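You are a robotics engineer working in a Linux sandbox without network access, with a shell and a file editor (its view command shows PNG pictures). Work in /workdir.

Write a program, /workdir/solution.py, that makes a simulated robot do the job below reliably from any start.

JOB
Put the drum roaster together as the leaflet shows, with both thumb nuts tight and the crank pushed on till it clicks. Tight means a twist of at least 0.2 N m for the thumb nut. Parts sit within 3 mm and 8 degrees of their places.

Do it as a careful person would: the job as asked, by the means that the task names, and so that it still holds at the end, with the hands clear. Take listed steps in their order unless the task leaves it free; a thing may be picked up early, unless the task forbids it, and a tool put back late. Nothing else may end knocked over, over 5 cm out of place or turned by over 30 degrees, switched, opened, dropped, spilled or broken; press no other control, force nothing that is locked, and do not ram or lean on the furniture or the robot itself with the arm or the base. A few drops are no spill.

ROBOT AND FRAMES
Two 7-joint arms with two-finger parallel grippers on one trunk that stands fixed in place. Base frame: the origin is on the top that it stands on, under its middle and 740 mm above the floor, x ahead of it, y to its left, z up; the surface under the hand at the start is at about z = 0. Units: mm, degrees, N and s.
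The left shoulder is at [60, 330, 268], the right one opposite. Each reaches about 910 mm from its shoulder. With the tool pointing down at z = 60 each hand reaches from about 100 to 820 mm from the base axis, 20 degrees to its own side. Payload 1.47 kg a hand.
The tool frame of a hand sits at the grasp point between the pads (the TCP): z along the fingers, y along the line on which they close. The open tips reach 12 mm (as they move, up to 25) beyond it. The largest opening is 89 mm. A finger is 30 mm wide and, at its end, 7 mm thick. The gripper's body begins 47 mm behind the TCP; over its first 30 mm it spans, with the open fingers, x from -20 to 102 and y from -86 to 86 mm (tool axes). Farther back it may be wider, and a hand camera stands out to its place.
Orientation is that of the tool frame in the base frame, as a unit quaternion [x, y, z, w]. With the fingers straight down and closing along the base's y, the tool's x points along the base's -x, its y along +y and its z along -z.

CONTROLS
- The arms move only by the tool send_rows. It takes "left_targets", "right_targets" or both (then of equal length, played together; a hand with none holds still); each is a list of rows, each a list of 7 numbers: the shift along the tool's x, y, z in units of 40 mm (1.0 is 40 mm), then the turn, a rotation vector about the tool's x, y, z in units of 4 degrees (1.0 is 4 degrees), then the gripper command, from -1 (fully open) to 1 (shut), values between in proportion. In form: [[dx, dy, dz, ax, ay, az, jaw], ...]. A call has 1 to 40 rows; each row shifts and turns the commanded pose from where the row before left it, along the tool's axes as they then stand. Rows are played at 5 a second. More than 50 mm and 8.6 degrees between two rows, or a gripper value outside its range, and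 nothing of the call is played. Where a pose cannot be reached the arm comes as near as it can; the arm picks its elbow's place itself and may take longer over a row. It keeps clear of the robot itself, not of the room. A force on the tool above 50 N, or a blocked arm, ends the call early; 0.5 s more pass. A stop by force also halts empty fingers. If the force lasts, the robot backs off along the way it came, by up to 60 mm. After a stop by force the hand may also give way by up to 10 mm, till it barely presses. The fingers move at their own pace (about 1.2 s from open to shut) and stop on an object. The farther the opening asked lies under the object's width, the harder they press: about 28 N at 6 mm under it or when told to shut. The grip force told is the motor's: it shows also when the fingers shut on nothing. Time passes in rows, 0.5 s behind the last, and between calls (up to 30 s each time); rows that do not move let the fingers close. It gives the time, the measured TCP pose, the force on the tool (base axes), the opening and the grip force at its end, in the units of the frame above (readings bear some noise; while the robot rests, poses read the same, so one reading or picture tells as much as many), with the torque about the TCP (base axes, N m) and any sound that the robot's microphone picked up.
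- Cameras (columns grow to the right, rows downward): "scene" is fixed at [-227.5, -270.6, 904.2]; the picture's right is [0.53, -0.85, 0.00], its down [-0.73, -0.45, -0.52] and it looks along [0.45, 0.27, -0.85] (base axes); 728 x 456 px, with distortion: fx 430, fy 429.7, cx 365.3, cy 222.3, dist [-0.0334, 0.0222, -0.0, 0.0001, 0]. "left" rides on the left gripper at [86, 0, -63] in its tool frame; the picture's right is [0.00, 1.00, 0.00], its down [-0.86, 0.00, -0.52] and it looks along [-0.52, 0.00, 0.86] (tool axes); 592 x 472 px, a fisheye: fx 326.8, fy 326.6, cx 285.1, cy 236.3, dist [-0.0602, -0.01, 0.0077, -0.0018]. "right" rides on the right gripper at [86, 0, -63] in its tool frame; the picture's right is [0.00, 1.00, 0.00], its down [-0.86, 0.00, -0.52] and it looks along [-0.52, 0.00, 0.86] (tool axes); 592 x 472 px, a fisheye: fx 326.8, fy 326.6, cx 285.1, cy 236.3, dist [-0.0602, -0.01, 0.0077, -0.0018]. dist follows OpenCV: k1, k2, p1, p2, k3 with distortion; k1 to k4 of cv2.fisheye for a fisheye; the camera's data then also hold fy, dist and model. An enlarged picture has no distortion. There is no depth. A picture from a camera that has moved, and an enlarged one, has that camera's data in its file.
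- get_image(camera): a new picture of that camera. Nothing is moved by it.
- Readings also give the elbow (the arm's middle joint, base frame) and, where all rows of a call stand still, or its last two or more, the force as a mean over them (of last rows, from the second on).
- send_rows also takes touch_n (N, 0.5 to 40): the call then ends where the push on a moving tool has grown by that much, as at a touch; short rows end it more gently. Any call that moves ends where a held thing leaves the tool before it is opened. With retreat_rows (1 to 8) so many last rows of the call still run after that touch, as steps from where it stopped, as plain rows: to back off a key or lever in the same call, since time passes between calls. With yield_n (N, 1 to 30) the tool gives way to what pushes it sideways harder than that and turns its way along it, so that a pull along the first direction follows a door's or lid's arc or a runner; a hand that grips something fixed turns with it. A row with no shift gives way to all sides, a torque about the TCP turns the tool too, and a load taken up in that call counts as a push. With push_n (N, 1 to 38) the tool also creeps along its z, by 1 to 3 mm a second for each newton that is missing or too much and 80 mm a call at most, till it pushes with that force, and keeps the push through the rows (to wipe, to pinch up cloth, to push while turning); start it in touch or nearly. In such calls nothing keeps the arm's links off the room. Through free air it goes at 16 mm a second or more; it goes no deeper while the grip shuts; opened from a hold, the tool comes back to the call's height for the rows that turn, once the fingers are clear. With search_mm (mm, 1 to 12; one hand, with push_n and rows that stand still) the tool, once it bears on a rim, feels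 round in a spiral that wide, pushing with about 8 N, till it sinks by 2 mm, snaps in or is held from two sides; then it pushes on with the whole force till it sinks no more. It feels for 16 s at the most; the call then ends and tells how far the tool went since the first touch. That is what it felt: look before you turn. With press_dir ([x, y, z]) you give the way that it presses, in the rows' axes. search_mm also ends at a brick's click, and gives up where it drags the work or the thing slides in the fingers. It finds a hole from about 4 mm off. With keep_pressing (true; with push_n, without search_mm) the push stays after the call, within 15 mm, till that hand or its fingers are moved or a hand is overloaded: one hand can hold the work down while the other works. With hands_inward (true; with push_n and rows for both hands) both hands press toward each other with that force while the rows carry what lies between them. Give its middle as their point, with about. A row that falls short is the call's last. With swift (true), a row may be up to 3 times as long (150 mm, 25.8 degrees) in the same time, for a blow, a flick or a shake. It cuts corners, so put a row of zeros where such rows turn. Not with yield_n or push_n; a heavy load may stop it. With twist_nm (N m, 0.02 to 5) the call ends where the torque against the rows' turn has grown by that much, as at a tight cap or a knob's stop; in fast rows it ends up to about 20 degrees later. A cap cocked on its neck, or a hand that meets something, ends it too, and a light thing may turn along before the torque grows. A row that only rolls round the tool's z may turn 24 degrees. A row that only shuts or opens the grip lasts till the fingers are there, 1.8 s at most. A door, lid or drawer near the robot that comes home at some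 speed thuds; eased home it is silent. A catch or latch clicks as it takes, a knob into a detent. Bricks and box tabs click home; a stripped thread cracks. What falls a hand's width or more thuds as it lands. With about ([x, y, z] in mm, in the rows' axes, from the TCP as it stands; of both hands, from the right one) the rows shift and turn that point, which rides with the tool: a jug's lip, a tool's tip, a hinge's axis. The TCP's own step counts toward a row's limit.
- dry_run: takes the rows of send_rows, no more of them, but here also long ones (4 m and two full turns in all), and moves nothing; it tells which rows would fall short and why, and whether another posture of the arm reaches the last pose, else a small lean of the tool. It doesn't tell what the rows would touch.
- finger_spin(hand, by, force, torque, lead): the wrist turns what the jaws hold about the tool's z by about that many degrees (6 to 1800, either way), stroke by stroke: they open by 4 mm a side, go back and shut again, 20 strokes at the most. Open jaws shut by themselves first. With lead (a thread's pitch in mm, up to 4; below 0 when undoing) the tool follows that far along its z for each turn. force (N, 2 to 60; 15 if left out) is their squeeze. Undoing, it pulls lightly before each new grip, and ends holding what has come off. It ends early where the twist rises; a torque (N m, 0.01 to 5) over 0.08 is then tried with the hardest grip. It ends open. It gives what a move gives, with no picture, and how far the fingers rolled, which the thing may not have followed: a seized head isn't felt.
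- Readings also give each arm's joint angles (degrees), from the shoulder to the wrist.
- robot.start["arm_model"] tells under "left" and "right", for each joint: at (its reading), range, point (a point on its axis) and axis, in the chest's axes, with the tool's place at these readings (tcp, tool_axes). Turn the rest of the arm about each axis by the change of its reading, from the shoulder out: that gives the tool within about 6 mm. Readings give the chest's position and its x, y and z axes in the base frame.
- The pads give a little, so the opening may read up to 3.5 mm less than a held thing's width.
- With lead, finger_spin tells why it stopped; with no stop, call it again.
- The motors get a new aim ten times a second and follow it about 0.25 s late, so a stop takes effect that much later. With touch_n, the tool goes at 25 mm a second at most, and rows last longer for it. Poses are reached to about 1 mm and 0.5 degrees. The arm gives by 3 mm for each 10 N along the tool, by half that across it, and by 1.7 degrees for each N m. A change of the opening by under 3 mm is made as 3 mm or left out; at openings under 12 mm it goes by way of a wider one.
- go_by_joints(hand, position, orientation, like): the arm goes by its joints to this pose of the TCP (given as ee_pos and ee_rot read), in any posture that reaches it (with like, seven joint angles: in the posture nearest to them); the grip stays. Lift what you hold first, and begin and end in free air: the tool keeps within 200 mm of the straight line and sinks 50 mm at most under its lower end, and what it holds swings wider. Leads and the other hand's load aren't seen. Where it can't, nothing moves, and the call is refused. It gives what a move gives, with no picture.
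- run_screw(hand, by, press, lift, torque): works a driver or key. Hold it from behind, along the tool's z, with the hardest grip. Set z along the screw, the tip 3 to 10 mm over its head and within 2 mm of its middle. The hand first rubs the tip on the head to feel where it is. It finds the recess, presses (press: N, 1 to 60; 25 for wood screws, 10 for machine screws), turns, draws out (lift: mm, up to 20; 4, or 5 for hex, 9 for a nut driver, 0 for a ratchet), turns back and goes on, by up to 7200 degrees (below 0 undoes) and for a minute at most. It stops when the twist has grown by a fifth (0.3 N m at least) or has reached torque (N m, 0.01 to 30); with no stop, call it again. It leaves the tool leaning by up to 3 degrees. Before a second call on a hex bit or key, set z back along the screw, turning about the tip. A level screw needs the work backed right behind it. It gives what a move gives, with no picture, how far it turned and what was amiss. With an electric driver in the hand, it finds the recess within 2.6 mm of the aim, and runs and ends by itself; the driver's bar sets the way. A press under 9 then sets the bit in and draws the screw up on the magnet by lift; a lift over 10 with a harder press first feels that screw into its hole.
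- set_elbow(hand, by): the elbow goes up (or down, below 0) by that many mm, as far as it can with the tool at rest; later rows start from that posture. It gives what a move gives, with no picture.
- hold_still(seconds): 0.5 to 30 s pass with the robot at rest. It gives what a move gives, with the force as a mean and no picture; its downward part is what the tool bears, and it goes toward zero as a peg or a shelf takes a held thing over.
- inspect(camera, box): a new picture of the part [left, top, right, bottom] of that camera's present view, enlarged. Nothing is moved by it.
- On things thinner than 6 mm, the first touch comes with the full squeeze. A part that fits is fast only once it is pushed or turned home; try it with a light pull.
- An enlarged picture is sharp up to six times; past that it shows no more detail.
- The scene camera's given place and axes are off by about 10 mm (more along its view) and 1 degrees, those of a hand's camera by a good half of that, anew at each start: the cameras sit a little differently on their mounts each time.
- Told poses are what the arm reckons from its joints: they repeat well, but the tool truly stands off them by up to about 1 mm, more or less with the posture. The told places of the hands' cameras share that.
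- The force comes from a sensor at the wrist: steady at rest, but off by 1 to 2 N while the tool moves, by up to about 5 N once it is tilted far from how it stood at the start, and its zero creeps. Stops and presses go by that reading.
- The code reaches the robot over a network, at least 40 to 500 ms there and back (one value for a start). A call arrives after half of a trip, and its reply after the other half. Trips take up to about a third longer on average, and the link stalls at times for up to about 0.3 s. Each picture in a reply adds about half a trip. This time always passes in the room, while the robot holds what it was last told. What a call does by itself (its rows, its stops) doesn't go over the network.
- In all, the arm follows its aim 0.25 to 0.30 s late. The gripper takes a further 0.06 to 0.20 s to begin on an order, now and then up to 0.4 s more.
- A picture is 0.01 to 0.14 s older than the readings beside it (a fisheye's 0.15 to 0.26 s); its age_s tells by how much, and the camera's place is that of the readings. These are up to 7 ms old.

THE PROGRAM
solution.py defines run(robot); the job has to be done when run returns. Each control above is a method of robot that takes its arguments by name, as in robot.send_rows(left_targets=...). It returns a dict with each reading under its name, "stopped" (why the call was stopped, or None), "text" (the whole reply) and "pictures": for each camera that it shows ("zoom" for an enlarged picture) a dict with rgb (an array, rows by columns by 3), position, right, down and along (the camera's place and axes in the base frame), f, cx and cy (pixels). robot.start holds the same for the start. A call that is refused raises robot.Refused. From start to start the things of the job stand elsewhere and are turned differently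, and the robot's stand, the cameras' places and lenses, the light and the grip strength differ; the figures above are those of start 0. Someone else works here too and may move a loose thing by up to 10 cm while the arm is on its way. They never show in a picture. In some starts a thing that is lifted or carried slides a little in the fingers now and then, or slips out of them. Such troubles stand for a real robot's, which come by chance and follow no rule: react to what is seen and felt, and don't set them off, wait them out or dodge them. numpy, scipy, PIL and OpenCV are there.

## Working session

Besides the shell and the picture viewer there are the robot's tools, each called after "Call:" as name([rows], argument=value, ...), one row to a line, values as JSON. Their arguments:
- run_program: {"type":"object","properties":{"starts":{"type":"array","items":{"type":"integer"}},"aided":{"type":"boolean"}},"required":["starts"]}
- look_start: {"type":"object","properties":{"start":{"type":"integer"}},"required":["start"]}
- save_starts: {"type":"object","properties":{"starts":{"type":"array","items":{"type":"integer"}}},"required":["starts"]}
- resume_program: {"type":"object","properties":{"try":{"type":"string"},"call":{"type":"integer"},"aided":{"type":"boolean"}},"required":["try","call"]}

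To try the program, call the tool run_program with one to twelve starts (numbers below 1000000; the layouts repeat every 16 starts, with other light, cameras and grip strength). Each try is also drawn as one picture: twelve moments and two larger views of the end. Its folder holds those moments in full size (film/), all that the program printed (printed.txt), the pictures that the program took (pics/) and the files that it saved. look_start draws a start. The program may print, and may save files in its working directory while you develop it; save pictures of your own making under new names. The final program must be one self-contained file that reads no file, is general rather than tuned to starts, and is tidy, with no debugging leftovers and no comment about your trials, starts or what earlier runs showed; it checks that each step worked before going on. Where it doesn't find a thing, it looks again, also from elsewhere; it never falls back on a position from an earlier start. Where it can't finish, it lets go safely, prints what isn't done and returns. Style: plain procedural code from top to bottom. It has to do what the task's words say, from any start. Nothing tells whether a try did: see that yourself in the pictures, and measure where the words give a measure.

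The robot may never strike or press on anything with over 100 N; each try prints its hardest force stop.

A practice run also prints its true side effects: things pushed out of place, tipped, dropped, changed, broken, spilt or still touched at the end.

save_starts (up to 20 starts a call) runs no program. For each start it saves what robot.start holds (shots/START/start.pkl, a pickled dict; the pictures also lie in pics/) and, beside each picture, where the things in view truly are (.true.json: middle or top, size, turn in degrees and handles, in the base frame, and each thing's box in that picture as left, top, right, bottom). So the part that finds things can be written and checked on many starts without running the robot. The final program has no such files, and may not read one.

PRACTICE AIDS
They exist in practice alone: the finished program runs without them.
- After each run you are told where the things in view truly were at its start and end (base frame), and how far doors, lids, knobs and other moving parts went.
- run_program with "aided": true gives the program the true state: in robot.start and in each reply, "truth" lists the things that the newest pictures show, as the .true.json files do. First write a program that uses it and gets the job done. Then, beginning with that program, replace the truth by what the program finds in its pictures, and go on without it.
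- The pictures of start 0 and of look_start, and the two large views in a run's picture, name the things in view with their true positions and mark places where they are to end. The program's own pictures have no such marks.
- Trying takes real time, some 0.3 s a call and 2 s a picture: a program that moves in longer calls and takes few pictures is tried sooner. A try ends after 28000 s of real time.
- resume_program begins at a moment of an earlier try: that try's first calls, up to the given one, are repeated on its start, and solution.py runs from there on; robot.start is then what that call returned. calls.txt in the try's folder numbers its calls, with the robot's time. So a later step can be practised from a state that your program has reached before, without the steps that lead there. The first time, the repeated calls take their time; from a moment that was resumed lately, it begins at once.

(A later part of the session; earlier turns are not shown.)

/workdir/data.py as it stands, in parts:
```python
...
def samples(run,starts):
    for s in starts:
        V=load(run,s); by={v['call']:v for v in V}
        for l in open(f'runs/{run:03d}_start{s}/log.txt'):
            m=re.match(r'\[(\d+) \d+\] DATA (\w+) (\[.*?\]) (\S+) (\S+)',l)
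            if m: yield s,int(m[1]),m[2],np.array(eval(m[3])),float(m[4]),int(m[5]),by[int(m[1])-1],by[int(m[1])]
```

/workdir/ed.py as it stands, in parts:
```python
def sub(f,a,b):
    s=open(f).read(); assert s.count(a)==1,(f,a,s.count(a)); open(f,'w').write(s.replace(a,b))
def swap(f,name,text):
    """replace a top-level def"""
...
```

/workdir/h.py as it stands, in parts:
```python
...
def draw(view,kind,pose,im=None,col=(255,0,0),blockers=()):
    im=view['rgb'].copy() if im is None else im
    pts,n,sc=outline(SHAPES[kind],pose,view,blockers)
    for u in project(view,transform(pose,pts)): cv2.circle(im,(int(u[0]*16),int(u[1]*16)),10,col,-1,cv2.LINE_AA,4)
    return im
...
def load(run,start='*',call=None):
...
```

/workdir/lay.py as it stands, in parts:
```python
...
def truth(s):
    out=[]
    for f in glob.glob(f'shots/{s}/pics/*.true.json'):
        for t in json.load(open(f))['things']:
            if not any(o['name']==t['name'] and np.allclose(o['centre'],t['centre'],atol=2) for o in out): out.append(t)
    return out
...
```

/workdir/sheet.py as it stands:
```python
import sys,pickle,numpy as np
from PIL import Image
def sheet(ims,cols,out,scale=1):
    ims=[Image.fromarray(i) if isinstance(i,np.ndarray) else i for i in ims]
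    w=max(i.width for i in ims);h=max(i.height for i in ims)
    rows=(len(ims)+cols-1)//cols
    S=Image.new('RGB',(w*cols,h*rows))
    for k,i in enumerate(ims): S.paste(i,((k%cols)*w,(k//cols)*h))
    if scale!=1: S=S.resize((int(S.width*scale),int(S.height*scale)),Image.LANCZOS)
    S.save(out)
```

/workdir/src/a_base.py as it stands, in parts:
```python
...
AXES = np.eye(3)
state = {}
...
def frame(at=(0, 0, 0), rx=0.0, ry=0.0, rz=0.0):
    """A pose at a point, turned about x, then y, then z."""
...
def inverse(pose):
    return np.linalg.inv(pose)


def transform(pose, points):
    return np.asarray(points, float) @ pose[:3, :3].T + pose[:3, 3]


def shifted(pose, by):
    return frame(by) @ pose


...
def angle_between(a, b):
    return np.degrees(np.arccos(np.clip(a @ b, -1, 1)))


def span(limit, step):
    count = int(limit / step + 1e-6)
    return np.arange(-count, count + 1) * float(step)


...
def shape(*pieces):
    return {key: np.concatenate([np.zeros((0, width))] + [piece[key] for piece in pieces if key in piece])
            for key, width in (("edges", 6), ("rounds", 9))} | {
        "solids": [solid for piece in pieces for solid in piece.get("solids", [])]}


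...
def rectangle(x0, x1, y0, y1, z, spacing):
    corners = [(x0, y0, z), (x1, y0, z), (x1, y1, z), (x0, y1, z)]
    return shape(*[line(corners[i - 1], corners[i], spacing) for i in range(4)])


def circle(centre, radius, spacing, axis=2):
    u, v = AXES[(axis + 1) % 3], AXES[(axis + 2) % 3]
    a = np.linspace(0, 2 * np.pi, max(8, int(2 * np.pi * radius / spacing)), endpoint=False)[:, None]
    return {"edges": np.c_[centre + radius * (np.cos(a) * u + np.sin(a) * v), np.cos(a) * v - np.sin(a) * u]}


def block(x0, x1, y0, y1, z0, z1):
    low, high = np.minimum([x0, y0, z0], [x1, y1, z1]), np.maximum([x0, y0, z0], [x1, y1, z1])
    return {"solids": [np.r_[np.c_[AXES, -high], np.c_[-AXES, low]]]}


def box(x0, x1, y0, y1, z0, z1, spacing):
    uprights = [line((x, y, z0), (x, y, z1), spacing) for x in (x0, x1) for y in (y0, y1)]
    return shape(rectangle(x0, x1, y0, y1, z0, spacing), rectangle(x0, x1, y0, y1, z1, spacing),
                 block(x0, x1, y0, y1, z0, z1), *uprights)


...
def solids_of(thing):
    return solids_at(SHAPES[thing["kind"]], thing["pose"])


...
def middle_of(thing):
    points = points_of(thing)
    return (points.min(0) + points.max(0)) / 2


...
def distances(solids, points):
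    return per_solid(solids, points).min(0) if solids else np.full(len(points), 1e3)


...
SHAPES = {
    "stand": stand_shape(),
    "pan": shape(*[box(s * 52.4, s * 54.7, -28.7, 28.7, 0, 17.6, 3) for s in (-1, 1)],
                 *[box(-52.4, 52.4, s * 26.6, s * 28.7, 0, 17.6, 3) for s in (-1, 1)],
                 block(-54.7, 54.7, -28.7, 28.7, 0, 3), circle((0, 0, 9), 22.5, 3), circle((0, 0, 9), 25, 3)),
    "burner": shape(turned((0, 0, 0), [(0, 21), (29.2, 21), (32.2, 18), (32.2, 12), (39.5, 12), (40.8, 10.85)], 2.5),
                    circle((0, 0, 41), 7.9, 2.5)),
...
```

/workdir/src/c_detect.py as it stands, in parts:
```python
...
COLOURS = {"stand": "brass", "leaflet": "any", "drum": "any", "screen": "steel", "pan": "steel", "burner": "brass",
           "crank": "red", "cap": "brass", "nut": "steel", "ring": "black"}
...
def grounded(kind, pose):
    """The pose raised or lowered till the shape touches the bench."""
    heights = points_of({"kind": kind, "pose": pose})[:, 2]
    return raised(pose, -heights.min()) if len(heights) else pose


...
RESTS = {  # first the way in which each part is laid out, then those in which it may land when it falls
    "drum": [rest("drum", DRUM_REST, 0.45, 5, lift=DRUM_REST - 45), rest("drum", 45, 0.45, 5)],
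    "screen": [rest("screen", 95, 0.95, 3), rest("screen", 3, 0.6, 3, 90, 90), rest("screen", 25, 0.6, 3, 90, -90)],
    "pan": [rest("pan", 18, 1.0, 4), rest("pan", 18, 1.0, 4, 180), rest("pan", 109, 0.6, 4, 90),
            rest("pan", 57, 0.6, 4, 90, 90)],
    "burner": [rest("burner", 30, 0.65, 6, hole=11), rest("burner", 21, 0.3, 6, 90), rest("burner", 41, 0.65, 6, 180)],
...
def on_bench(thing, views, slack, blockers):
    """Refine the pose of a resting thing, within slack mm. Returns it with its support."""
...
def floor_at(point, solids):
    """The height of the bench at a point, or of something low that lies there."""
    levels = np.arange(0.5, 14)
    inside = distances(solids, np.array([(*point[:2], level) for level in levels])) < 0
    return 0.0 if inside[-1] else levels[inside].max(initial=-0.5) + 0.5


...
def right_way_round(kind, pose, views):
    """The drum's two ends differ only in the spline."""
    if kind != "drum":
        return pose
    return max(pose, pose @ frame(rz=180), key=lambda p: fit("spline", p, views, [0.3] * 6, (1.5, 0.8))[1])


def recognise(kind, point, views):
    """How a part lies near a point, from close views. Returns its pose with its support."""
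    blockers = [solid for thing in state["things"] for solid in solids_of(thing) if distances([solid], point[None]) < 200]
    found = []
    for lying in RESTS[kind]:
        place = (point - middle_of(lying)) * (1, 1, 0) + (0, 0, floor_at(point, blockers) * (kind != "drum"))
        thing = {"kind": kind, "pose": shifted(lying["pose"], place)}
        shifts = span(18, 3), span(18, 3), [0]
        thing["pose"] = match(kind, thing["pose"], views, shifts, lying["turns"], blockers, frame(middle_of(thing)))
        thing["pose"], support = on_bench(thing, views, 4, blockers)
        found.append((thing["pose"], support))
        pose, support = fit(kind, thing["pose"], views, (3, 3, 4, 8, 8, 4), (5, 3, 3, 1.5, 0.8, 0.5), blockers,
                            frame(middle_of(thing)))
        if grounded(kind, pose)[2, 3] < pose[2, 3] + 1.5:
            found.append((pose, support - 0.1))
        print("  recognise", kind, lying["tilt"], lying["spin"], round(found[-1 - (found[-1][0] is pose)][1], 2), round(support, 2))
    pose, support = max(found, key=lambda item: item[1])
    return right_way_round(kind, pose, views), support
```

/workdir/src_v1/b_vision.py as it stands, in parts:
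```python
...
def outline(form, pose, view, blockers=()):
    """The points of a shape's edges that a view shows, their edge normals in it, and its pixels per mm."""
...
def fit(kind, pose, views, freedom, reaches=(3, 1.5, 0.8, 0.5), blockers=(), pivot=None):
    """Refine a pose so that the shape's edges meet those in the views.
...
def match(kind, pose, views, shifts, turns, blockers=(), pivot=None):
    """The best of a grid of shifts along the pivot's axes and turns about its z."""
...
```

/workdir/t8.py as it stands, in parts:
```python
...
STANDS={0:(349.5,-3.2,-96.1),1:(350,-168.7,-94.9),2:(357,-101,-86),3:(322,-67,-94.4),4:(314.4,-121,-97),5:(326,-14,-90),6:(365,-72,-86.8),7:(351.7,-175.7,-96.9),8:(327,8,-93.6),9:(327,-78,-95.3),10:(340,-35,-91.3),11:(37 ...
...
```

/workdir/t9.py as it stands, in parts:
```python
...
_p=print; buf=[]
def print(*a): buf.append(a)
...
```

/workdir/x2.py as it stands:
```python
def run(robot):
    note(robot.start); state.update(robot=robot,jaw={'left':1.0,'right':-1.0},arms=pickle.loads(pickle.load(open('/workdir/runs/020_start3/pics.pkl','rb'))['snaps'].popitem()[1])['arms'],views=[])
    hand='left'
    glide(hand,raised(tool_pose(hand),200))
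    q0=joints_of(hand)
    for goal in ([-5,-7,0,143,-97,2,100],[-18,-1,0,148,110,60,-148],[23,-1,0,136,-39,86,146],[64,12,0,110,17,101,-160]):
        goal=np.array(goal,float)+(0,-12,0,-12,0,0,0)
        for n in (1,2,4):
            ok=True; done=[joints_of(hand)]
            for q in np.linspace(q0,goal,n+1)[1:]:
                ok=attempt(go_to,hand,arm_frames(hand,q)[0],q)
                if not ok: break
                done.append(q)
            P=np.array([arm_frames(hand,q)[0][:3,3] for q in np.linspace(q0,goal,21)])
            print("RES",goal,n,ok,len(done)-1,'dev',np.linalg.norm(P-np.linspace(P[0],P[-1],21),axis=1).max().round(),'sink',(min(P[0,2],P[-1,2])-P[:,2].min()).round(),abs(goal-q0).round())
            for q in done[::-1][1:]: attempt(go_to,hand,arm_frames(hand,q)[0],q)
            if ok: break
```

```bash
cd /workdir && cat dev_wrap.py h.py ed.py data.py t9.py x_drop.py t8.py
```

```text
# ---- dev only
import pickle, time, traceback, builtins, os
np.set_printoptions(precision=2, suppress=True, linewidth=200)
LOG = open("log.txt", "w")
VIEWS, SNAPS = [], {}
def print(*a, **k):
    builtins.print("[%d %.0f]" % (CALLS[0], state.get("reading", {}).get("time", 0)), *a, **k, file=LOG, flush=True)
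CALLS = [0, None]
KNOWN, HELD = [], {}
def watch(truth):
    plan = state.get("plan")
    for t in truth:
        c = np.array(t["centre"])
        if plan and plan.get("held") and t["name"].endswith(plan["thing"]["kind"]) and c[2] > t["size"][2] / 2 + 5 - 50 * (plan["thing"]["kind"] == "drum"):
            rel = np.r_[transform(inverse(tool_pose(plan["hand"])), c), t["tilt"]]
            if np.linalg.norm(rel[:3]) < 110 and (HELD.get("plan") is not plan or abs(rel - HELD["rel"]).max() > 3.2) and not any(np.linalg.norm(c - p) < 2.5 for n, p, k in KNOWN):
                print("HELD" if HELD.get("plan") is plan else "  held", t["name"], rel.round(1), c)
                HELD.update(plan=plan, rel=rel)
            continue
        if not any(n == t["name"] and np.linalg.norm(c - p) < 2.5 and abs(t["tilt"] - k) < 4 for n, p, k in KNOWN):
            if sum(n == t["name"] for n, p, k in KNOWN) >= 1 + (t["name"].split()[-1] in ("cap", "nut", "leaflet")):
                print("TRUTH", t["name"], t["centre"], t["yaw"], t["tilt"])
            KNOWN.append((t["name"], c, t["tilt"]))
class Spy:
    def __init__(self, robot):
        self.r, self.start, self.Refused = robot, robot.start, robot.Refused
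    def __getattr__(self, name):
        def call(**k):
            try:
                r = getattr(self.r, name)(**k)
            except self.Refused as e:
                print("  !", name, "refused", e, k.get("position"), k.get("like")); raise
            CALLS[0] += 1
            if r.get("truth"):
                CALLS[1] = r["truth"]
                if "left_ee_pos" in r:
                    state["reading"] = r
                watch(r["truth"])
            h = k.get("hand") or ("left" if "left_targets" in k else "right")
            if name not in ("get_image", "inspect", "dry_run"):
                extra = [l[:250] for l in r["text"].split("\n") if not l.startswith(("time:", "left_", "right_", "chest", "head pan")) and "joints allow" not in l]
                print("   .", name[:4], h[0], len(k.get(h + "_targets", [])), {a: b for a, b in k.items() if a not in (h + "_targets", "hand", "position", "orientation", "like")} or "",
                      r[h + "_ee_pos"], "F", r[h + "_wrist_force"], "T", r[h + "_torque"], "w", r[h + "_grip_width"], np.round(r[h + "_joint angles"]).astype(int) if name[0] in "gf" else "",
                      np.round(k["like"]).astype(int) if "like" in k else "", *[e.replace("the force on the tool changed by as much as was asked; the commanded pose now lies on the row's line, as far along as the tool got", "touch") for e in extra])
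            return r
        return call
_make_view = make_view
def make_view(picture, hand):
    v = _make_view(picture, hand)
    v["id"] = len(VIEWS)
    VIEWS.append(dict(v, call=CALLS[0], truth=CALLS[1], rgb=cv2.imencode(".png", v["rgb"], [cv2.IMWRITE_PNG_COMPRESSION, 1])[1]))
    return v
def snapshot():
    keep = {k: v for k, v in state.items() if k not in ("robot", "views", "lens", "reading")}
    keep["reading"] = {k: v for k, v in state["reading"].items() if k != "pictures"}
    keep["view ids"] = [v["id"] for v in state["views"]]
    SNAPS[CALLS[0]] = pickle.dumps(keep)
    print("SNAP")
_begin = begin
def begin(robot):
    if not RESUME:
        return _begin(robot)
    d = pickle.load(open("/workdir/runs/%s/pics.pkl" % RESUME[0], "rb"))
    CALLS[0] = RESUME[1]
    SNAPS.update({c: s for c, s in d["snaps"].items() if c <= RESUME[1]})
    for v in d["views"]:
        if v["call"] <= RESUME[1]:
            VIEWS.append(v)
    full = lambda v: dict(v, rgb=cv2.imdecode(v["rgb"], 1))
    state.update(pickle.loads(d["snaps"][RESUME[1]]))
    state.update(robot=robot, views=[full(VIEWS[i]) for i in state["view ids"]], lens={v["hand"]: full(v) for v in VIEWS[:2]})
    if "left_ee_pos" in robot.start:
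        note(robot.start)
_run = run
def run(robot):
    try:
        _run(Spy(robot))
    except Exception:
        traceback.print_exc(limit=-2); print(traceback.format_exc())
    snapshot()
    pickle.dump(dict(views=VIEWS, snaps=SNAPS), open("pics.pkl", "wb"))
import pickle,sys,time,glob
for f in sorted(glob.glob('/workdir/src/[a-y]_*.py')): exec(compile(open(f).read(),f,'exec'))
from sheet import sheet
from lay import truth
np.set_printoptions(precision=2,suppress=True,linewidth=200)
state['mount']={h:np.eye(4) for h in HANDS}
if 'tool_pose' not in globals():
    def tool_pose(h):
        r=state['reading']; T=frame(r[h+'_ee_pos']); T[:3,:3]=Rotation.from_quat(r[h+'_ee_rot']).as_matrix(); return T
    def opening_of(h): return state['reading'][h+'_grip_width']
def draw(view,kind,pose,im=None,col=(255,0,0),blockers=()):
    im=view['rgb'].copy() if im is None else im
    pts,n,sc=outline(SHAPES[kind],pose,view,blockers)
    for u in project(view,transform(pose,pts)): cv2.circle(im,(int(u[0]*16),int(u[1]*16)),10,col,-1,cv2.LINE_AA,4)
    return im
def start_views(s):
    state['reading']=pickle.load(open(f'/workdir/shots/{s}/start.pkl','rb'))
    return [make_view(state['reading']['pictures'][h],h) for h in HANDS]
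def load(run,start='*',call=None):
    d=pickle.load(open(glob.glob(f'/workdir/runs/{run:03d}_start{start}/pics.pkl')[0],'rb'))
    for v in d['views']: v['rgb']=cv2.imdecode(v['rgb'],1)
    if 'snaps' in d:
        state.update(pickle.loads(d['snaps'][max(c for c in d['snaps'] if call is None or c<=call)])); state['views']=[d['views'][i] for i in state['view ids']]
    else:
        state.update(d['state']); state['reading']=d['reading']
    state['lens']={v['hand']:v for v in d['views'][:2]}
    return d['views']
def show(V,calls,cols=3,scale=0.7,out='/workdir/v/a.png'):
    ims=[]
    for v in V:
        if v['call'] in calls:
            im=v['rgb'].copy(); cv2.putText(im,str(v['call']),(5,25),0,.8,(255,255,0),2); ims.append(im)
    sheet(ims,cols,out,scale)
def sub(f,a,b):
    s=open(f).read(); assert s.count(a)==1,(f,a,s.count(a)); open(f,'w').write(s.replace(a,b))
def swap(f,name,text):
    """replace a top-level def"""
    import re
    s=open(f).read()
    m=re.search(r'^def %s\(.*?(?=^\S|\Z)'%name,s[:],re.S|re.M)
    a=s.index('def %s('%name) if s.startswith('def %s('%name) else s.index('\ndef %s('%name)+1
    m=re.search(r'\n\n\n',s[a:]); b=a+m.start() if m else len(s)
    open(f,'w').write(s[:a]+text.strip('\n')+(s[b:] or '\n') if text.strip() else s[:a]+s[b+3:])
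import re
def samples(run,starts):
    for s in starts:
        V=load(run,s); by={v['call']:v for v in V}
        for l in open(f'runs/{run:03d}_start{s}/log.txt'):
            m=re.match(r'\[(\d+) \d+\] DATA (\w+) (\[.*?\]) (\S+) (\S+)',l)
            if m: yield s,int(m[1]),m[2],np.array(eval(m[3])),float(m[4]),int(m[5]),by[int(m[1])-1],by[int(m[1])]
exec(open('h.py').read()); exec(open('data.py').read())
_p=print; buf=[]
def print(*a): buf.append(a)
for s in map(int,sys.argv[2:]):
    G=[]
    for x in samples(int(sys.argv[1]),(s,)):
        if G and G[-1][0][2]==x[2] and np.linalg.norm(G[-1][0][3]-x[3])<3: G[-1].append(x)
        else: G.append([x])
    state['things']=[t for t in state['things'] if t['kind'] in('stand','leaflet')]
    for g in G:
        _,c,k,p,yaw,tilt=g[0][:6]
        if len(g)<4 or p[2]>60: continue
        t0=time.time(); buf.clear()
        T=identify(RESTS[k],[x[6] for x in g[:2]],(p[0]-200,p[0]+200,p[1]-200,p[1]+200),0.22)
        d=[round(np.linalg.norm((middle_of(t)-p)[:2])) for t in T]
        near=[(a[2],a[4],a[5]) for a in buf if np.linalg.norm(a[3][:2]-p[:2])<(60 if k in('screen','crank') else 25)]
        t1=time.time(); buf.clear()
        pose,sup=recognise(k,p+np.r_[np.random.uniform(-8,8,2),0],[g[-3][7],g[-1][7]])
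        _p(s,c,k,tilt,'| d',d[:4],near[:3],'| got',round(angle_between(pose[:3,2],AXES[2])),round(sup,2),[a[2:] for a in buf],round(t1-t0),round(time.time()-t1),flush=True)
def run(robot):
    begin(robot)
    rng=np.random.default_rng(int(abs(robot.start["left_ee_pos"][0])*10))
    def drop(thing):
        kind=thing["kind"]
        plans=any_plans(thing,9)
        if not plans: return
        plan=plans[0]; hand=plan["hand"]
        places=[p for p in open_places(thing) if 300<np.linalg.norm((p-state["arms"][hand]["shoulder"])[:2])<520 and p[0]>130 and abs(p[1]-state["stand"]["pose"][1,3])<380]
        pick_up(plan)
        for _ in range(30):
            p=places[rng.integers(len(places))]
            T=downward((*p[:2],rng.uniform(150,220) if kind!="drum" else 110),rng.uniform(0,360),rng.uniform(30,100) if kind!="drum" else 5)
            if line_clearance(hand,[T],40,surroundings(hand,thing),load_of(plan))>15 and attempt(travel,hand,T,load_of(plan),thing): break
        at=(tool_pose(hand)@plan["grip"])[:3,3]
        set_opening(hand,85); plan["held"]=False; state["plan"]=None
        note(robot.hold_still(seconds=3))
        forget(thing)
        c=at*(1,1,0)
        for i,(yaw,lean,d) in enumerate(((120,20,360),(240,20,360),(90,10,240),(200,0,240),(290,20,240))):
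            if not look_at(hand,c,d,bearing_of(hand,c)+yaw+np.array([0,30,-30,60,-60]),(lean,25)): continue
            wide_view(hand)
            T=[t for t in CALLS[1] if t["name"].endswith(kind) and "mill" not in t["name"] and not any(np.linalg.norm(points_of(o).mean(0)-t["centre"])<15 for o in loose(kind))]
            if T:
                t=min(T,key=lambda t:np.linalg.norm(t["centre"]-c)); c=np.array(t["centre"])
                r=max(t["size"])/2
                close_view(hand,c+r*np.r_[AXES,-AXES],16)
                print("DATA",kind,t["centre"],t["yaw"],t["tilt"],t["size"])
        state["things"].append({"kind":"drum rest" if kind in("screen","pan","crank") else "drum" if kind=="drum" else "burner","pose":frame(c*(1,1,kind=="drum")),"seated":1})
    for thing in sorted([t for t in state["things"] if t["kind"] in FITTING_HOLDS],key=lambda t:t["kind"]=="drum"):
        if not attempt(drop,thing):
            if state["plan"]:
                h=state["plan"]["hand"]; state["plan"]=None; attempt(back_off,h)
exec(open('h.py').read())
STANDS={0:(349.5,-3.2,-96.1),1:(350,-168.7,-94.9),2:(357,-101,-86),3:(322,-67,-94.4),4:(314.4,-121,-97),5:(326,-14,-90),6:(365,-72,-86.8),7:(351.7,-175.7,-96.9),8:(327,8,-93.6),9:(327,-78,-95.3),10:(340,-35,-91.3),11:(372,-89,-83.8),12:(370.3,-48.7,-90.6),13:(345,20,-94.7),14:(318.8,134.1,-86.2),15:(323,37,-85.1)}
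SE=[('pan',frame()),('burner',frame((0,0,2))),('ring',frame((0,0,34))),('screen',frame((0,43.3,0))),('drum',frame((0,0,119))),('cap',frame((-85,0,118.5),rz=180)),('cap',frame((85,0,118.5))),('nut',frame((-85,18,132.5))),('nut',frame((85,18,132.5))),('crank',frame((101.5,0,119)))]
def world(s):
    st=pickle.load(open(f'shots/{s}/start.pkl','rb')); note(st)
    x,y,a=STANDS[s]; S=frame((x,y,6),rz=a)
    state.update(arms={h:arm_model(st,h) for h in HANDS},failed=[],clutter=np.zeros((0,3)),stand={'kind':'stand','pose':S},walls=[np.array([p])@inverse(S) for p in ((-1,0,0,625),(0,-1,0,380))])
    T=[state['stand']]
    for t in truth(s):
        k=t['name'].split()[-1]; c=t['centre']
        if 'mill' in t['name'] or k not in TEMPLATES: continue
        P=frame((c[0],c[1],0),rz=t['yaw'])
        if k=='leaflet': P=P@frame((0,-96.5,0))
        if k=='drum': P=P@frame((0,-8.7,52),rz=90); T.append({'kind':'drum rest','pose':raised(P,-52)})
        if k=='crank': P=P@frame(rz=-90)@frame((-29.5,-27,11))
        T.append({'kind':k,'pose':P})
    state['things']=T
def open_places(thing):
    places=level_grid(kit_area(),3,24).reshape(-1,3); places=places[places[:,0]>60]
    size = np.linalg.norm(np.ptp(SHAPES[thing["kind"]]["edges"][:, :2], axis=0)) / 2
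    solids = [solid for o in state["things"] if o is not thing for solid in solids_of(o)]+TRUNK['solids']+state['walls']
    places = places[np.minimum(distances(solids, places), distances(solids, places + (0, 0, 50))) > size + 25]
    return sorted(places, key=lambda place: np.linalg.norm(place - thing["pose"][:3, 3]))
if __name__=='__main__':
  for s in map(int,sys.argv[1:]):
    world(s); out=[]
    for k,se in SE:
        seat=state['stand']['pose']@se; t0=time.time()
        th=[t for t in state['things'] if t['kind']==k and not t.get('seated')]
        try:
            p=choose_plan(th,seat); t=p['thing']; lean=round(angle_between(inverse(p['grip'])[:3,2],-AXES[2]))
            out.append(f"{k} {p['hand'][0]} {p['merit']:.0f}"+(f" [MOVE lean {lean} w{p['width']} {t['pose'][:2,3].round()}->{p['place'][:2,3].round()} {time.time()-t0:.0f}s]" if 'place' in p else ''))
        except Trouble as e: out.append(f'{k} FAIL'); t=th[0]
        t.update(pose=seat,seated=True)
    print(s,', '.join(out),flush=True)
```

```bash
cd /workdir && cat lay.py | head -20; cat > /tmp/a.py <<'E'
exec(open('t8.py').read().split("if __name__")[0])
for s in range(16):
    x,y,a=STANDS[s]; S=frame((x,y,6),rz=a)
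    out=[]
    for t in truth(s):
        p=transform(inverse(S),t['centre'])
        if 'mill' in t['name'] or p[0]<-380 or t['name'].split()[-1] not in COLOURS: out.append(f"{t['name'][:14]} {p[:2].round().astype(int)} h{t['size'][2]:.0f}")
    print(s,(x,y),'; '.join(out))
E
python /tmp/a.py | cut -c1-420
```

```text
import json,glob,numpy as np,cv2
def truth(s):
    out=[]
    for f in glob.glob(f'shots/{s}/pics/*.true.json'):
        for t in json.load(open(f))['things']:
            if not any(o['name']==t['name'] and np.allclose(o['centre'],t['centre'],atol=2) for o in out): out.append(t)
    return out
if __name__=='__main__':
    from sheet import sheet
    ims=[]
    for s in range(16):
        im=np.full((400,640,3),255,np.uint8); P=lambda x,y:(int(320-y*.5),int(350-x*.5))
        for y in (-330,330): cv2.circle(im,P(60,y),32,(150,150,150),-1); cv2.circle(im,P(60,y),100,(200,200,200),1)
        cv2.circle(im,P(0,0),22,(0,0,0),-1)
        T=truth(s)
        for t in T:
            sz=t['size']; w,h=sz[:2]; yaw=t['yaw']
            if t['name']=='roasting drum': w,h=217,90; yaw=yaw
            if t['name']=='roaster crank': w,h=76,59
            c=np.cos(np.radians(yaw));sn=np.sin(np.radians(yaw))
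0 (349.5, -3.2) thumb nut [-388   71] h14; drum rest [200 -15] h12; mill crank [-485   26] h29; wooden crank g [-485  -96] h38; burr spindle [-590   74] h118
1 (350, -168.7) drum rest [246  36] h12
2 (357, -101) drum rest [215   8] h12
3 (322, -67) drum rest [178 -16] h12
4 (314.4, -121) drum rest [190   6] h12
5 (326, -14) drum rest [198 -14] h12
6 (365, -72) drum rest [200   6] h12
7 (351.7, -175.7) drum rest [186  24] h12
8 (327, 8) drum rest [205 -54] h12
9 (327, -78) mill crank [-481   34] h29; wooden crank g [-482  -89] h38
10 (340, -35) drum rest [ 200 -114] h12
11 (372, -89) bearing cap [-383   62] h14; drum rest [220 -14] h12
12 (370.3, -48.7) wooden crank g [-485  -96] h38; mill crank [-485   26] h29; burr spindle [-591   74] h118; drum rest [182  20] h12; grounds drawer [-580  -70] h43
13 (345, 20) drum rest [179  -7] h12; mill crank [-484   29] h29; wooden crank g [-484  -93] h38
14 (318.8, 134.1) drum rest [213  18] h12
15 (323, 37) drum rest [228 -26] h12
```

View /workdir/start0/pics/000_scene.png

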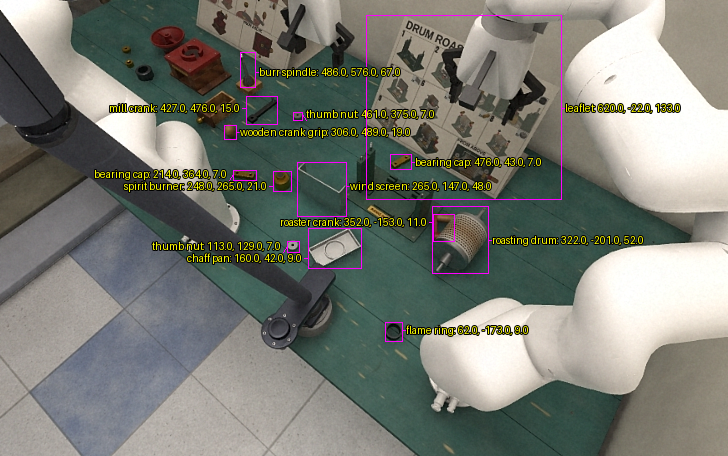

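```bash
cd /workdir && python - <<'E'
from ed import *
swap('src/c_detect.py','recognise','''
def recognise(kind, point, views):
    """How a part lies near a point, from close views. Returns its pose with its support."""
    blockers = [solid for thing in state["things"] for solid in solids_of(thing) if distances([solid], point[None]) < 200]
    found = []
    for lying in RESTS[kind]:
        place = (point - middle_of(lying)) * (1, 1, 0) + (0, 0, floor_at(point, blockers) * (kind != "drum"))
        thing = {"kind": kind, "pose": shifted(lying["pose"], place)}
        shifts = span(18, 3), span(18, 3), [0]
        thing["pose"] = match(kind, thing["pose"], views, shifts, lying["turns"], blockers, frame(middle_of(thing)))
        level = thing["pose"], _ = on_bench(thing, views, 4, blockers)
        leaning = fit(kind, thing["pose"], views, (3, 3, 4, 8, 8, 4), (5, 3, 3, 1.5, 0.8, 0.5), blockers,
                      frame(middle_of(thing)))
        for (pose, support), by_chance in ((level, 0.3), (leaning, 0.36)):
            if grounded(kind, pose)[2, 3] < pose[2, 3] + 2:
                count = sum(len(outline(SHAPES[kind], pose, view, blockers)[0]) for view in views)
                found.append(((support - by_chance) * count, pose, support))
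                print("  recognise", kind, lying["tilt"], round(support, 2), round(found[-1][0]))
    _, pose, support = max(found, key=lambda item: item[0], default=(0, frame(point), 0))
    return right_way_round(kind, pose, views), support
''')
sub('t9.py',"_p(s,c,k,tilt,'| d',d[:4],near[:3],'| got',round(angle_between(pose[:3,2],AXES[2])),round(sup,2),[a[2:] for a in buf],round(t1-t0),round(time.time()-t1),flush=True)",
"_p(s,c,k,tilt,'| d',d[:4],'| got',round(angle_between(pose[:3,2],AXES[2])),round(sup,2),sorted([a[2:] for a in buf],key=lambda a:-a[2])[:3],flush=True)")
E
ls runs | grep '^020'; (python t9.py 20 $(ls runs | grep '^020_start[0-9]*$' | sed 's/020_start//' | head -3) > /tmp/o1 2>&1 &  python t9.py 20 $(ls runs | grep '^020_start[0-9]*$' | sed 's/020_start//' | tail -n +4) > /tmp/o2 2>&1; wait); cat /tmp/o1 /tmp/o2
```

```text
020_start2
020_start20
020_start3
020_start5
020_start9
2 90 screen 90 | d [0, 0, 7, 7] | got 90 0.68 [(90, 0.68, 184), (90, 0.68, 155), (90, 0.56, 84)]
2 159 crank 88 | d [7, 212] | got 178 0.72 [(180, 0.72, 157), (180, 0.73, 136), (90, 0.27, -10)]
2 222 cap 0 | d [1, 156, 151, 131] | got 0 0.64 [(0, 0.64, 101), (180, 0.5, 69), (0, 0.57, 60)]
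2 259 nut 0 | d [1, 46, 99, 216] | got 0 0.64 [(0, 0.64, 71), (0, 0.64, 61), (180, 0.32, 5)]
2 296 nut 0 | d [0, 231, 241, 255] | got 0 0.76 [(0, 0.76, 96), (0, 0.76, 85), (180, 0.41, 16)]
2 335 ring 0 | d [2, 136, 183] | got 0 0.63 [(0, 0.63, 88), (0, 0.65, 76), (180, 0.38, 21)]
20 83 screen 90 | d [0, 0, 1, 3] | got 90 0.68 [(90, 0.68, 187), (90, 0.68, 159), (90, 0.33, 13)]
20 124 pan 0 | d [2, 1] | got 0 0.49 [(0, 0.49, 151), (180, 0.55, 143), (180, 0.57, 119)]
20 166 burner 90 | d [1, 235] | got 90 0.51 [(90, 0.51, 69), (90, 0.52, 53), (180, 0.16, -23)]
20 216 cap 11 | d [80, 0, 96, 3] | got 10 0.66 [(0, 0.66, 78), (0, 0.56, 70), (180, 0.56, 63)]
20 314 nut 0 | d [230, 248, 234, 210] | got 0 0.01 [(0, 0.01, -62), (90, 0.01, -69), (0, 0.01, -74)]
3 84 screen 90 | d [1, 1, 2, 162] | got 90 0.75 [(90, 0.75, 168), (90, 0.75, 147), (90, 0.6, 86)]
3 126 pan 0 | d [1, 1] | got 180 0.81 [(180, 0.81, 254), (0, 0.63, 236), (0, 0.65, 207)]
3 159 burner 90 | d [1, 188] | got 90 0.53 [(90, 0.53, 76), (90, 0.57, 66), (180, 0.18, -23)]
3 196 crank 88 | d [6] | got 178 0.7 [(180, 0.7, 154), (180, 0.72, 135), (0, 0.2, -40)]
3 233 cap 90 | d [240, 2, 237, 78] | got 90 0.65 [(90, 0.65, 104), (90, 0.67, 95), (0, 0.29, -2)]
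3 374 ring 0 | d [127] | got 180 0.05 [(180, 0.05, -61), (0, 0.05, -66), (90, 0.04, -70)]
5 83 screen 90 | d [1, 2, 2, 0] | got 90 0.65 [(90, 0.65, 156), (90, 0.68, 141), (90, 0.58, 65)]
5 195 crank 87 | d [164, 152, 178, 173] | got 179 0.34 [(180, 0.34, 13), (0, 0.17, -41), (90, 0.12, -51)]
5 228 cap 0 | d [153, 167, 180, 258] | got 90 0.01 [(90, 0.01, -71), (90, 0.01, -84), (0, 0.01, -85)]
5 303 nut 0 | d [161, 202, 147, 139] | got 0 0.06 [(0, 0.06, -42), (90, 0.13, -42), (0, 0.09, -47)]
9 89 screen 90 | d [1, 1, 2, 3] | got 90 0.63 [(90, 0.63, 139), (90, 0.63, 115), (90, 0.49, 45)]
9 149 burner 0 | d [1, 208] | got 0 0.8 [(0, 0.8, 235), (0, 0.8, 208), (180, 0.2, -21)]
9 189 crank 88 | d [8] | got 178 0.63 [(180, 0.63, 131), (180, 0.64, 112), (0, 0.31, 3)]
9 235 cap 90 | d [1, 111] | got 90 0.61 [(90, 0.61, 97), (90, 0.64, 85), (90, 0.33, -11)]
9 273 cap 0 | d [2, 148, 162, 128] | got 0 0.67 [(0, 0.67, 105), (0, 0.67, 86), (180, 0.51, 69)]
9 311 nut 180 | d [1, 173, 91, 172] | got 180 0.53 [(180, 0.53, 63), (180, 0.54, 48), (0, 0.39, 20)]
9 383 ring 0 | d [230] | got 90 0.17 [(90, 0.17, -33), (90, 0.17, -47), (180, 0.09, -57)]
```

```bash
cd /workdir && cat > /tmp/a.py <<'E'
exec(open('h.py').read()); exec(open('data.py').read())
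_p=print
def print(*a): pass
ims=[]
for s,c in ((3,126),(20,124)):
    g=[x for x in samples(20,(s,)) if x[2]=='pan' and x[1]>=c]
    state['things']=[t for t in state['things'] if t['kind'] in('stand','leaflet')]
    V=[g[-3][7],g[-1][7]]
    R=RESTS['pan']; RESTS['pan']=R[:1]
    pose,sup=recognise('pan',g[0][3],V); RESTS['pan']=R
    _p(sup)
    ims+=[V[0]['rgb'],draw(V[1],'pan',pose)]
V=load(18,6)
ims+=[v['rgb'] for v in V if v['call'] in (98,184)]
sheet(ims,3,'v/a.png',0.7)
E
python /tmp/a.py
```

```text
0.6297952208064065
0.4901000956268186
```

View /workdir/v/a.png

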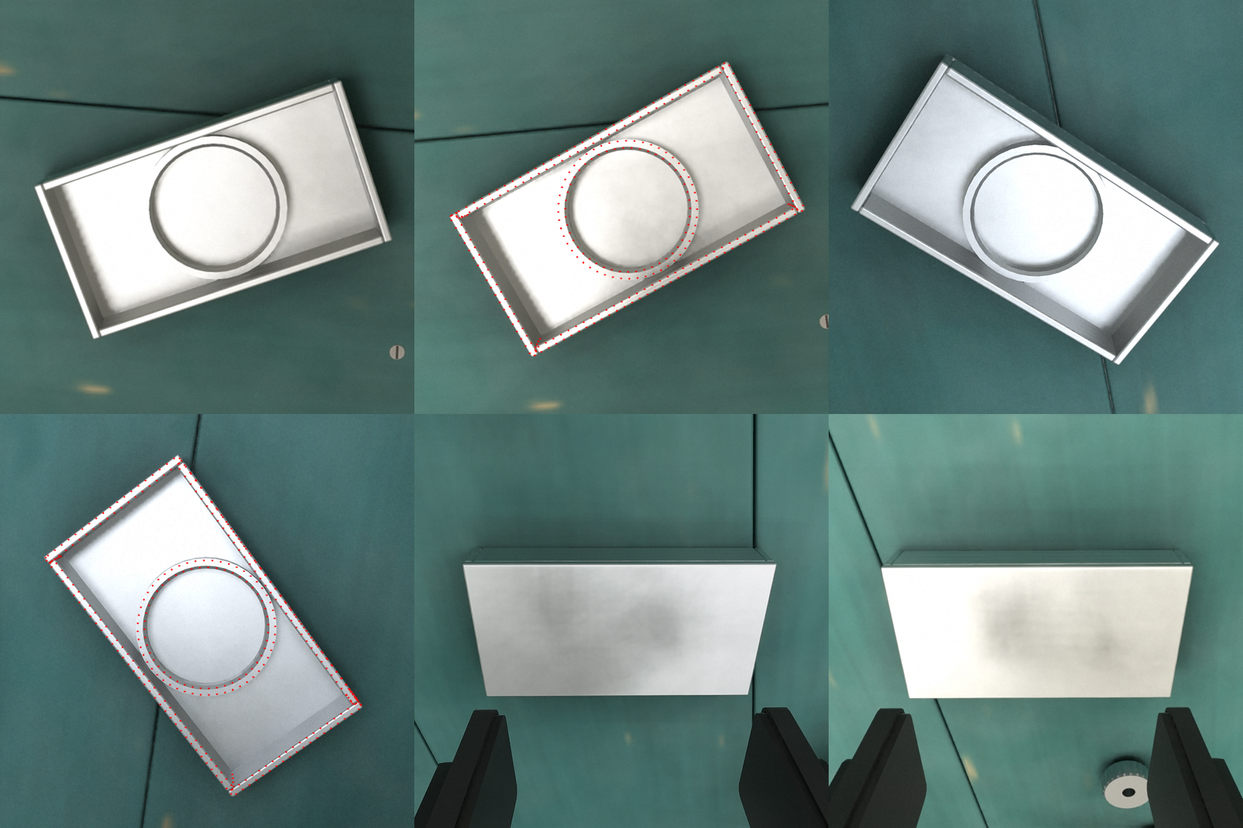

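```bash
cd /workdir && python - <<'E'
from ed import *
sub('src/a_base.py','''    "pan": shape(*[box(s * 52.4, s * 54.7, -28.7, 28.7, 0, 17.6, 3) for s in (-1, 1)],
                 *[box(-52.4, 52.4, s * 26.6, s * 28.7, 0, 17.6, 3) for s in (-1, 1)],
                 block(-54.7, 54.7, -28.7, 28.7, 0, 3), circle((0, 0, 9), 22.5, 3), circle((0, 0, 9), 25, 3)),
''','''    "pan": shape(box(-54.7, 54.7, -28.7, 28.7, 0, 17.6, 2.5) | block(-54.7, 54.7, -28.7, 28.7, 0, 3),
                 *[block(s * 52.4, s * 54.7, -28.7, 28.7, 0, 17.6) for s in (-1, 1)],
                 *[block(-52.4, 52.4, s * 26.6, s * 28.7, 0, 17.6) for s in (-1, 1)],
                 rectangle(-52.6, 52.6, -26.6, 26.6, 17.6, 2.5), circle((0, 0, 9), 22.5, 2), circle((0, 0, 9), 25.2, 2)),
''')
E
cat > /tmp/a.py <<'E'
exec(open('h.py').read()); exec(open('data.py').read())
for s,c in ((3,126),(20,124)):
    g=[x for x in samples(20,(s,)) if x[2]=='pan' and x[1]>=c]
    state['things']=[t for t in state['things'] if t['kind'] in('stand','leaflet')]
    V=[g[-3][7],g[-1][7]]
    RESTS['pan']=RESTS['pan'][:2]
    pose,sup=recognise('pan',g[0][3],V)
    for r in (22,22.5,23,24.5,25,25.5,26):
        SHAPES['x']=shape(circle((0,0,9),r,2)); print(r,round(fit('x',pose,V,[.01]*6,(.5,))[1],2),end='; ')
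    print()
V=load(18,6)
v=[v for v in V if v['call'] in (98,)]
T=[t for t in v[0]['truth'] if 'pan' in t['name']][0]
state['things']=[t for t in state['things'] if t['kind'] in('stand','leaflet')]
recognise('pan',np.array(T['centre']),v)
E
python /tmp/a.py
```

```text
  recognise pan 0 0.66 309
  recognise pan 0 0.67 268
  recognise pan 180 0.84 169
  recognise pan 180 0.89 165
22 0.21; 22.5 0.33; 23 0.74; 24.5 0.01; 25 0.18; 25.5 0.53; 26 0.15; 
  recognise pan 0 0.49 179
  recognise pan 0 0.5 134
  recognise pan 180 0.57 106
  recognise pan 180 0.59 89
22 0.26; 22.5 0.37; 23 0.75; 24.5 0.02; 25 0.18; 25.5 0.57; 26 0.28; 
  recognise pan 0 0.37 31
  recognise pan 180 0.89 111
  recognise pan 180 0.89 100
```

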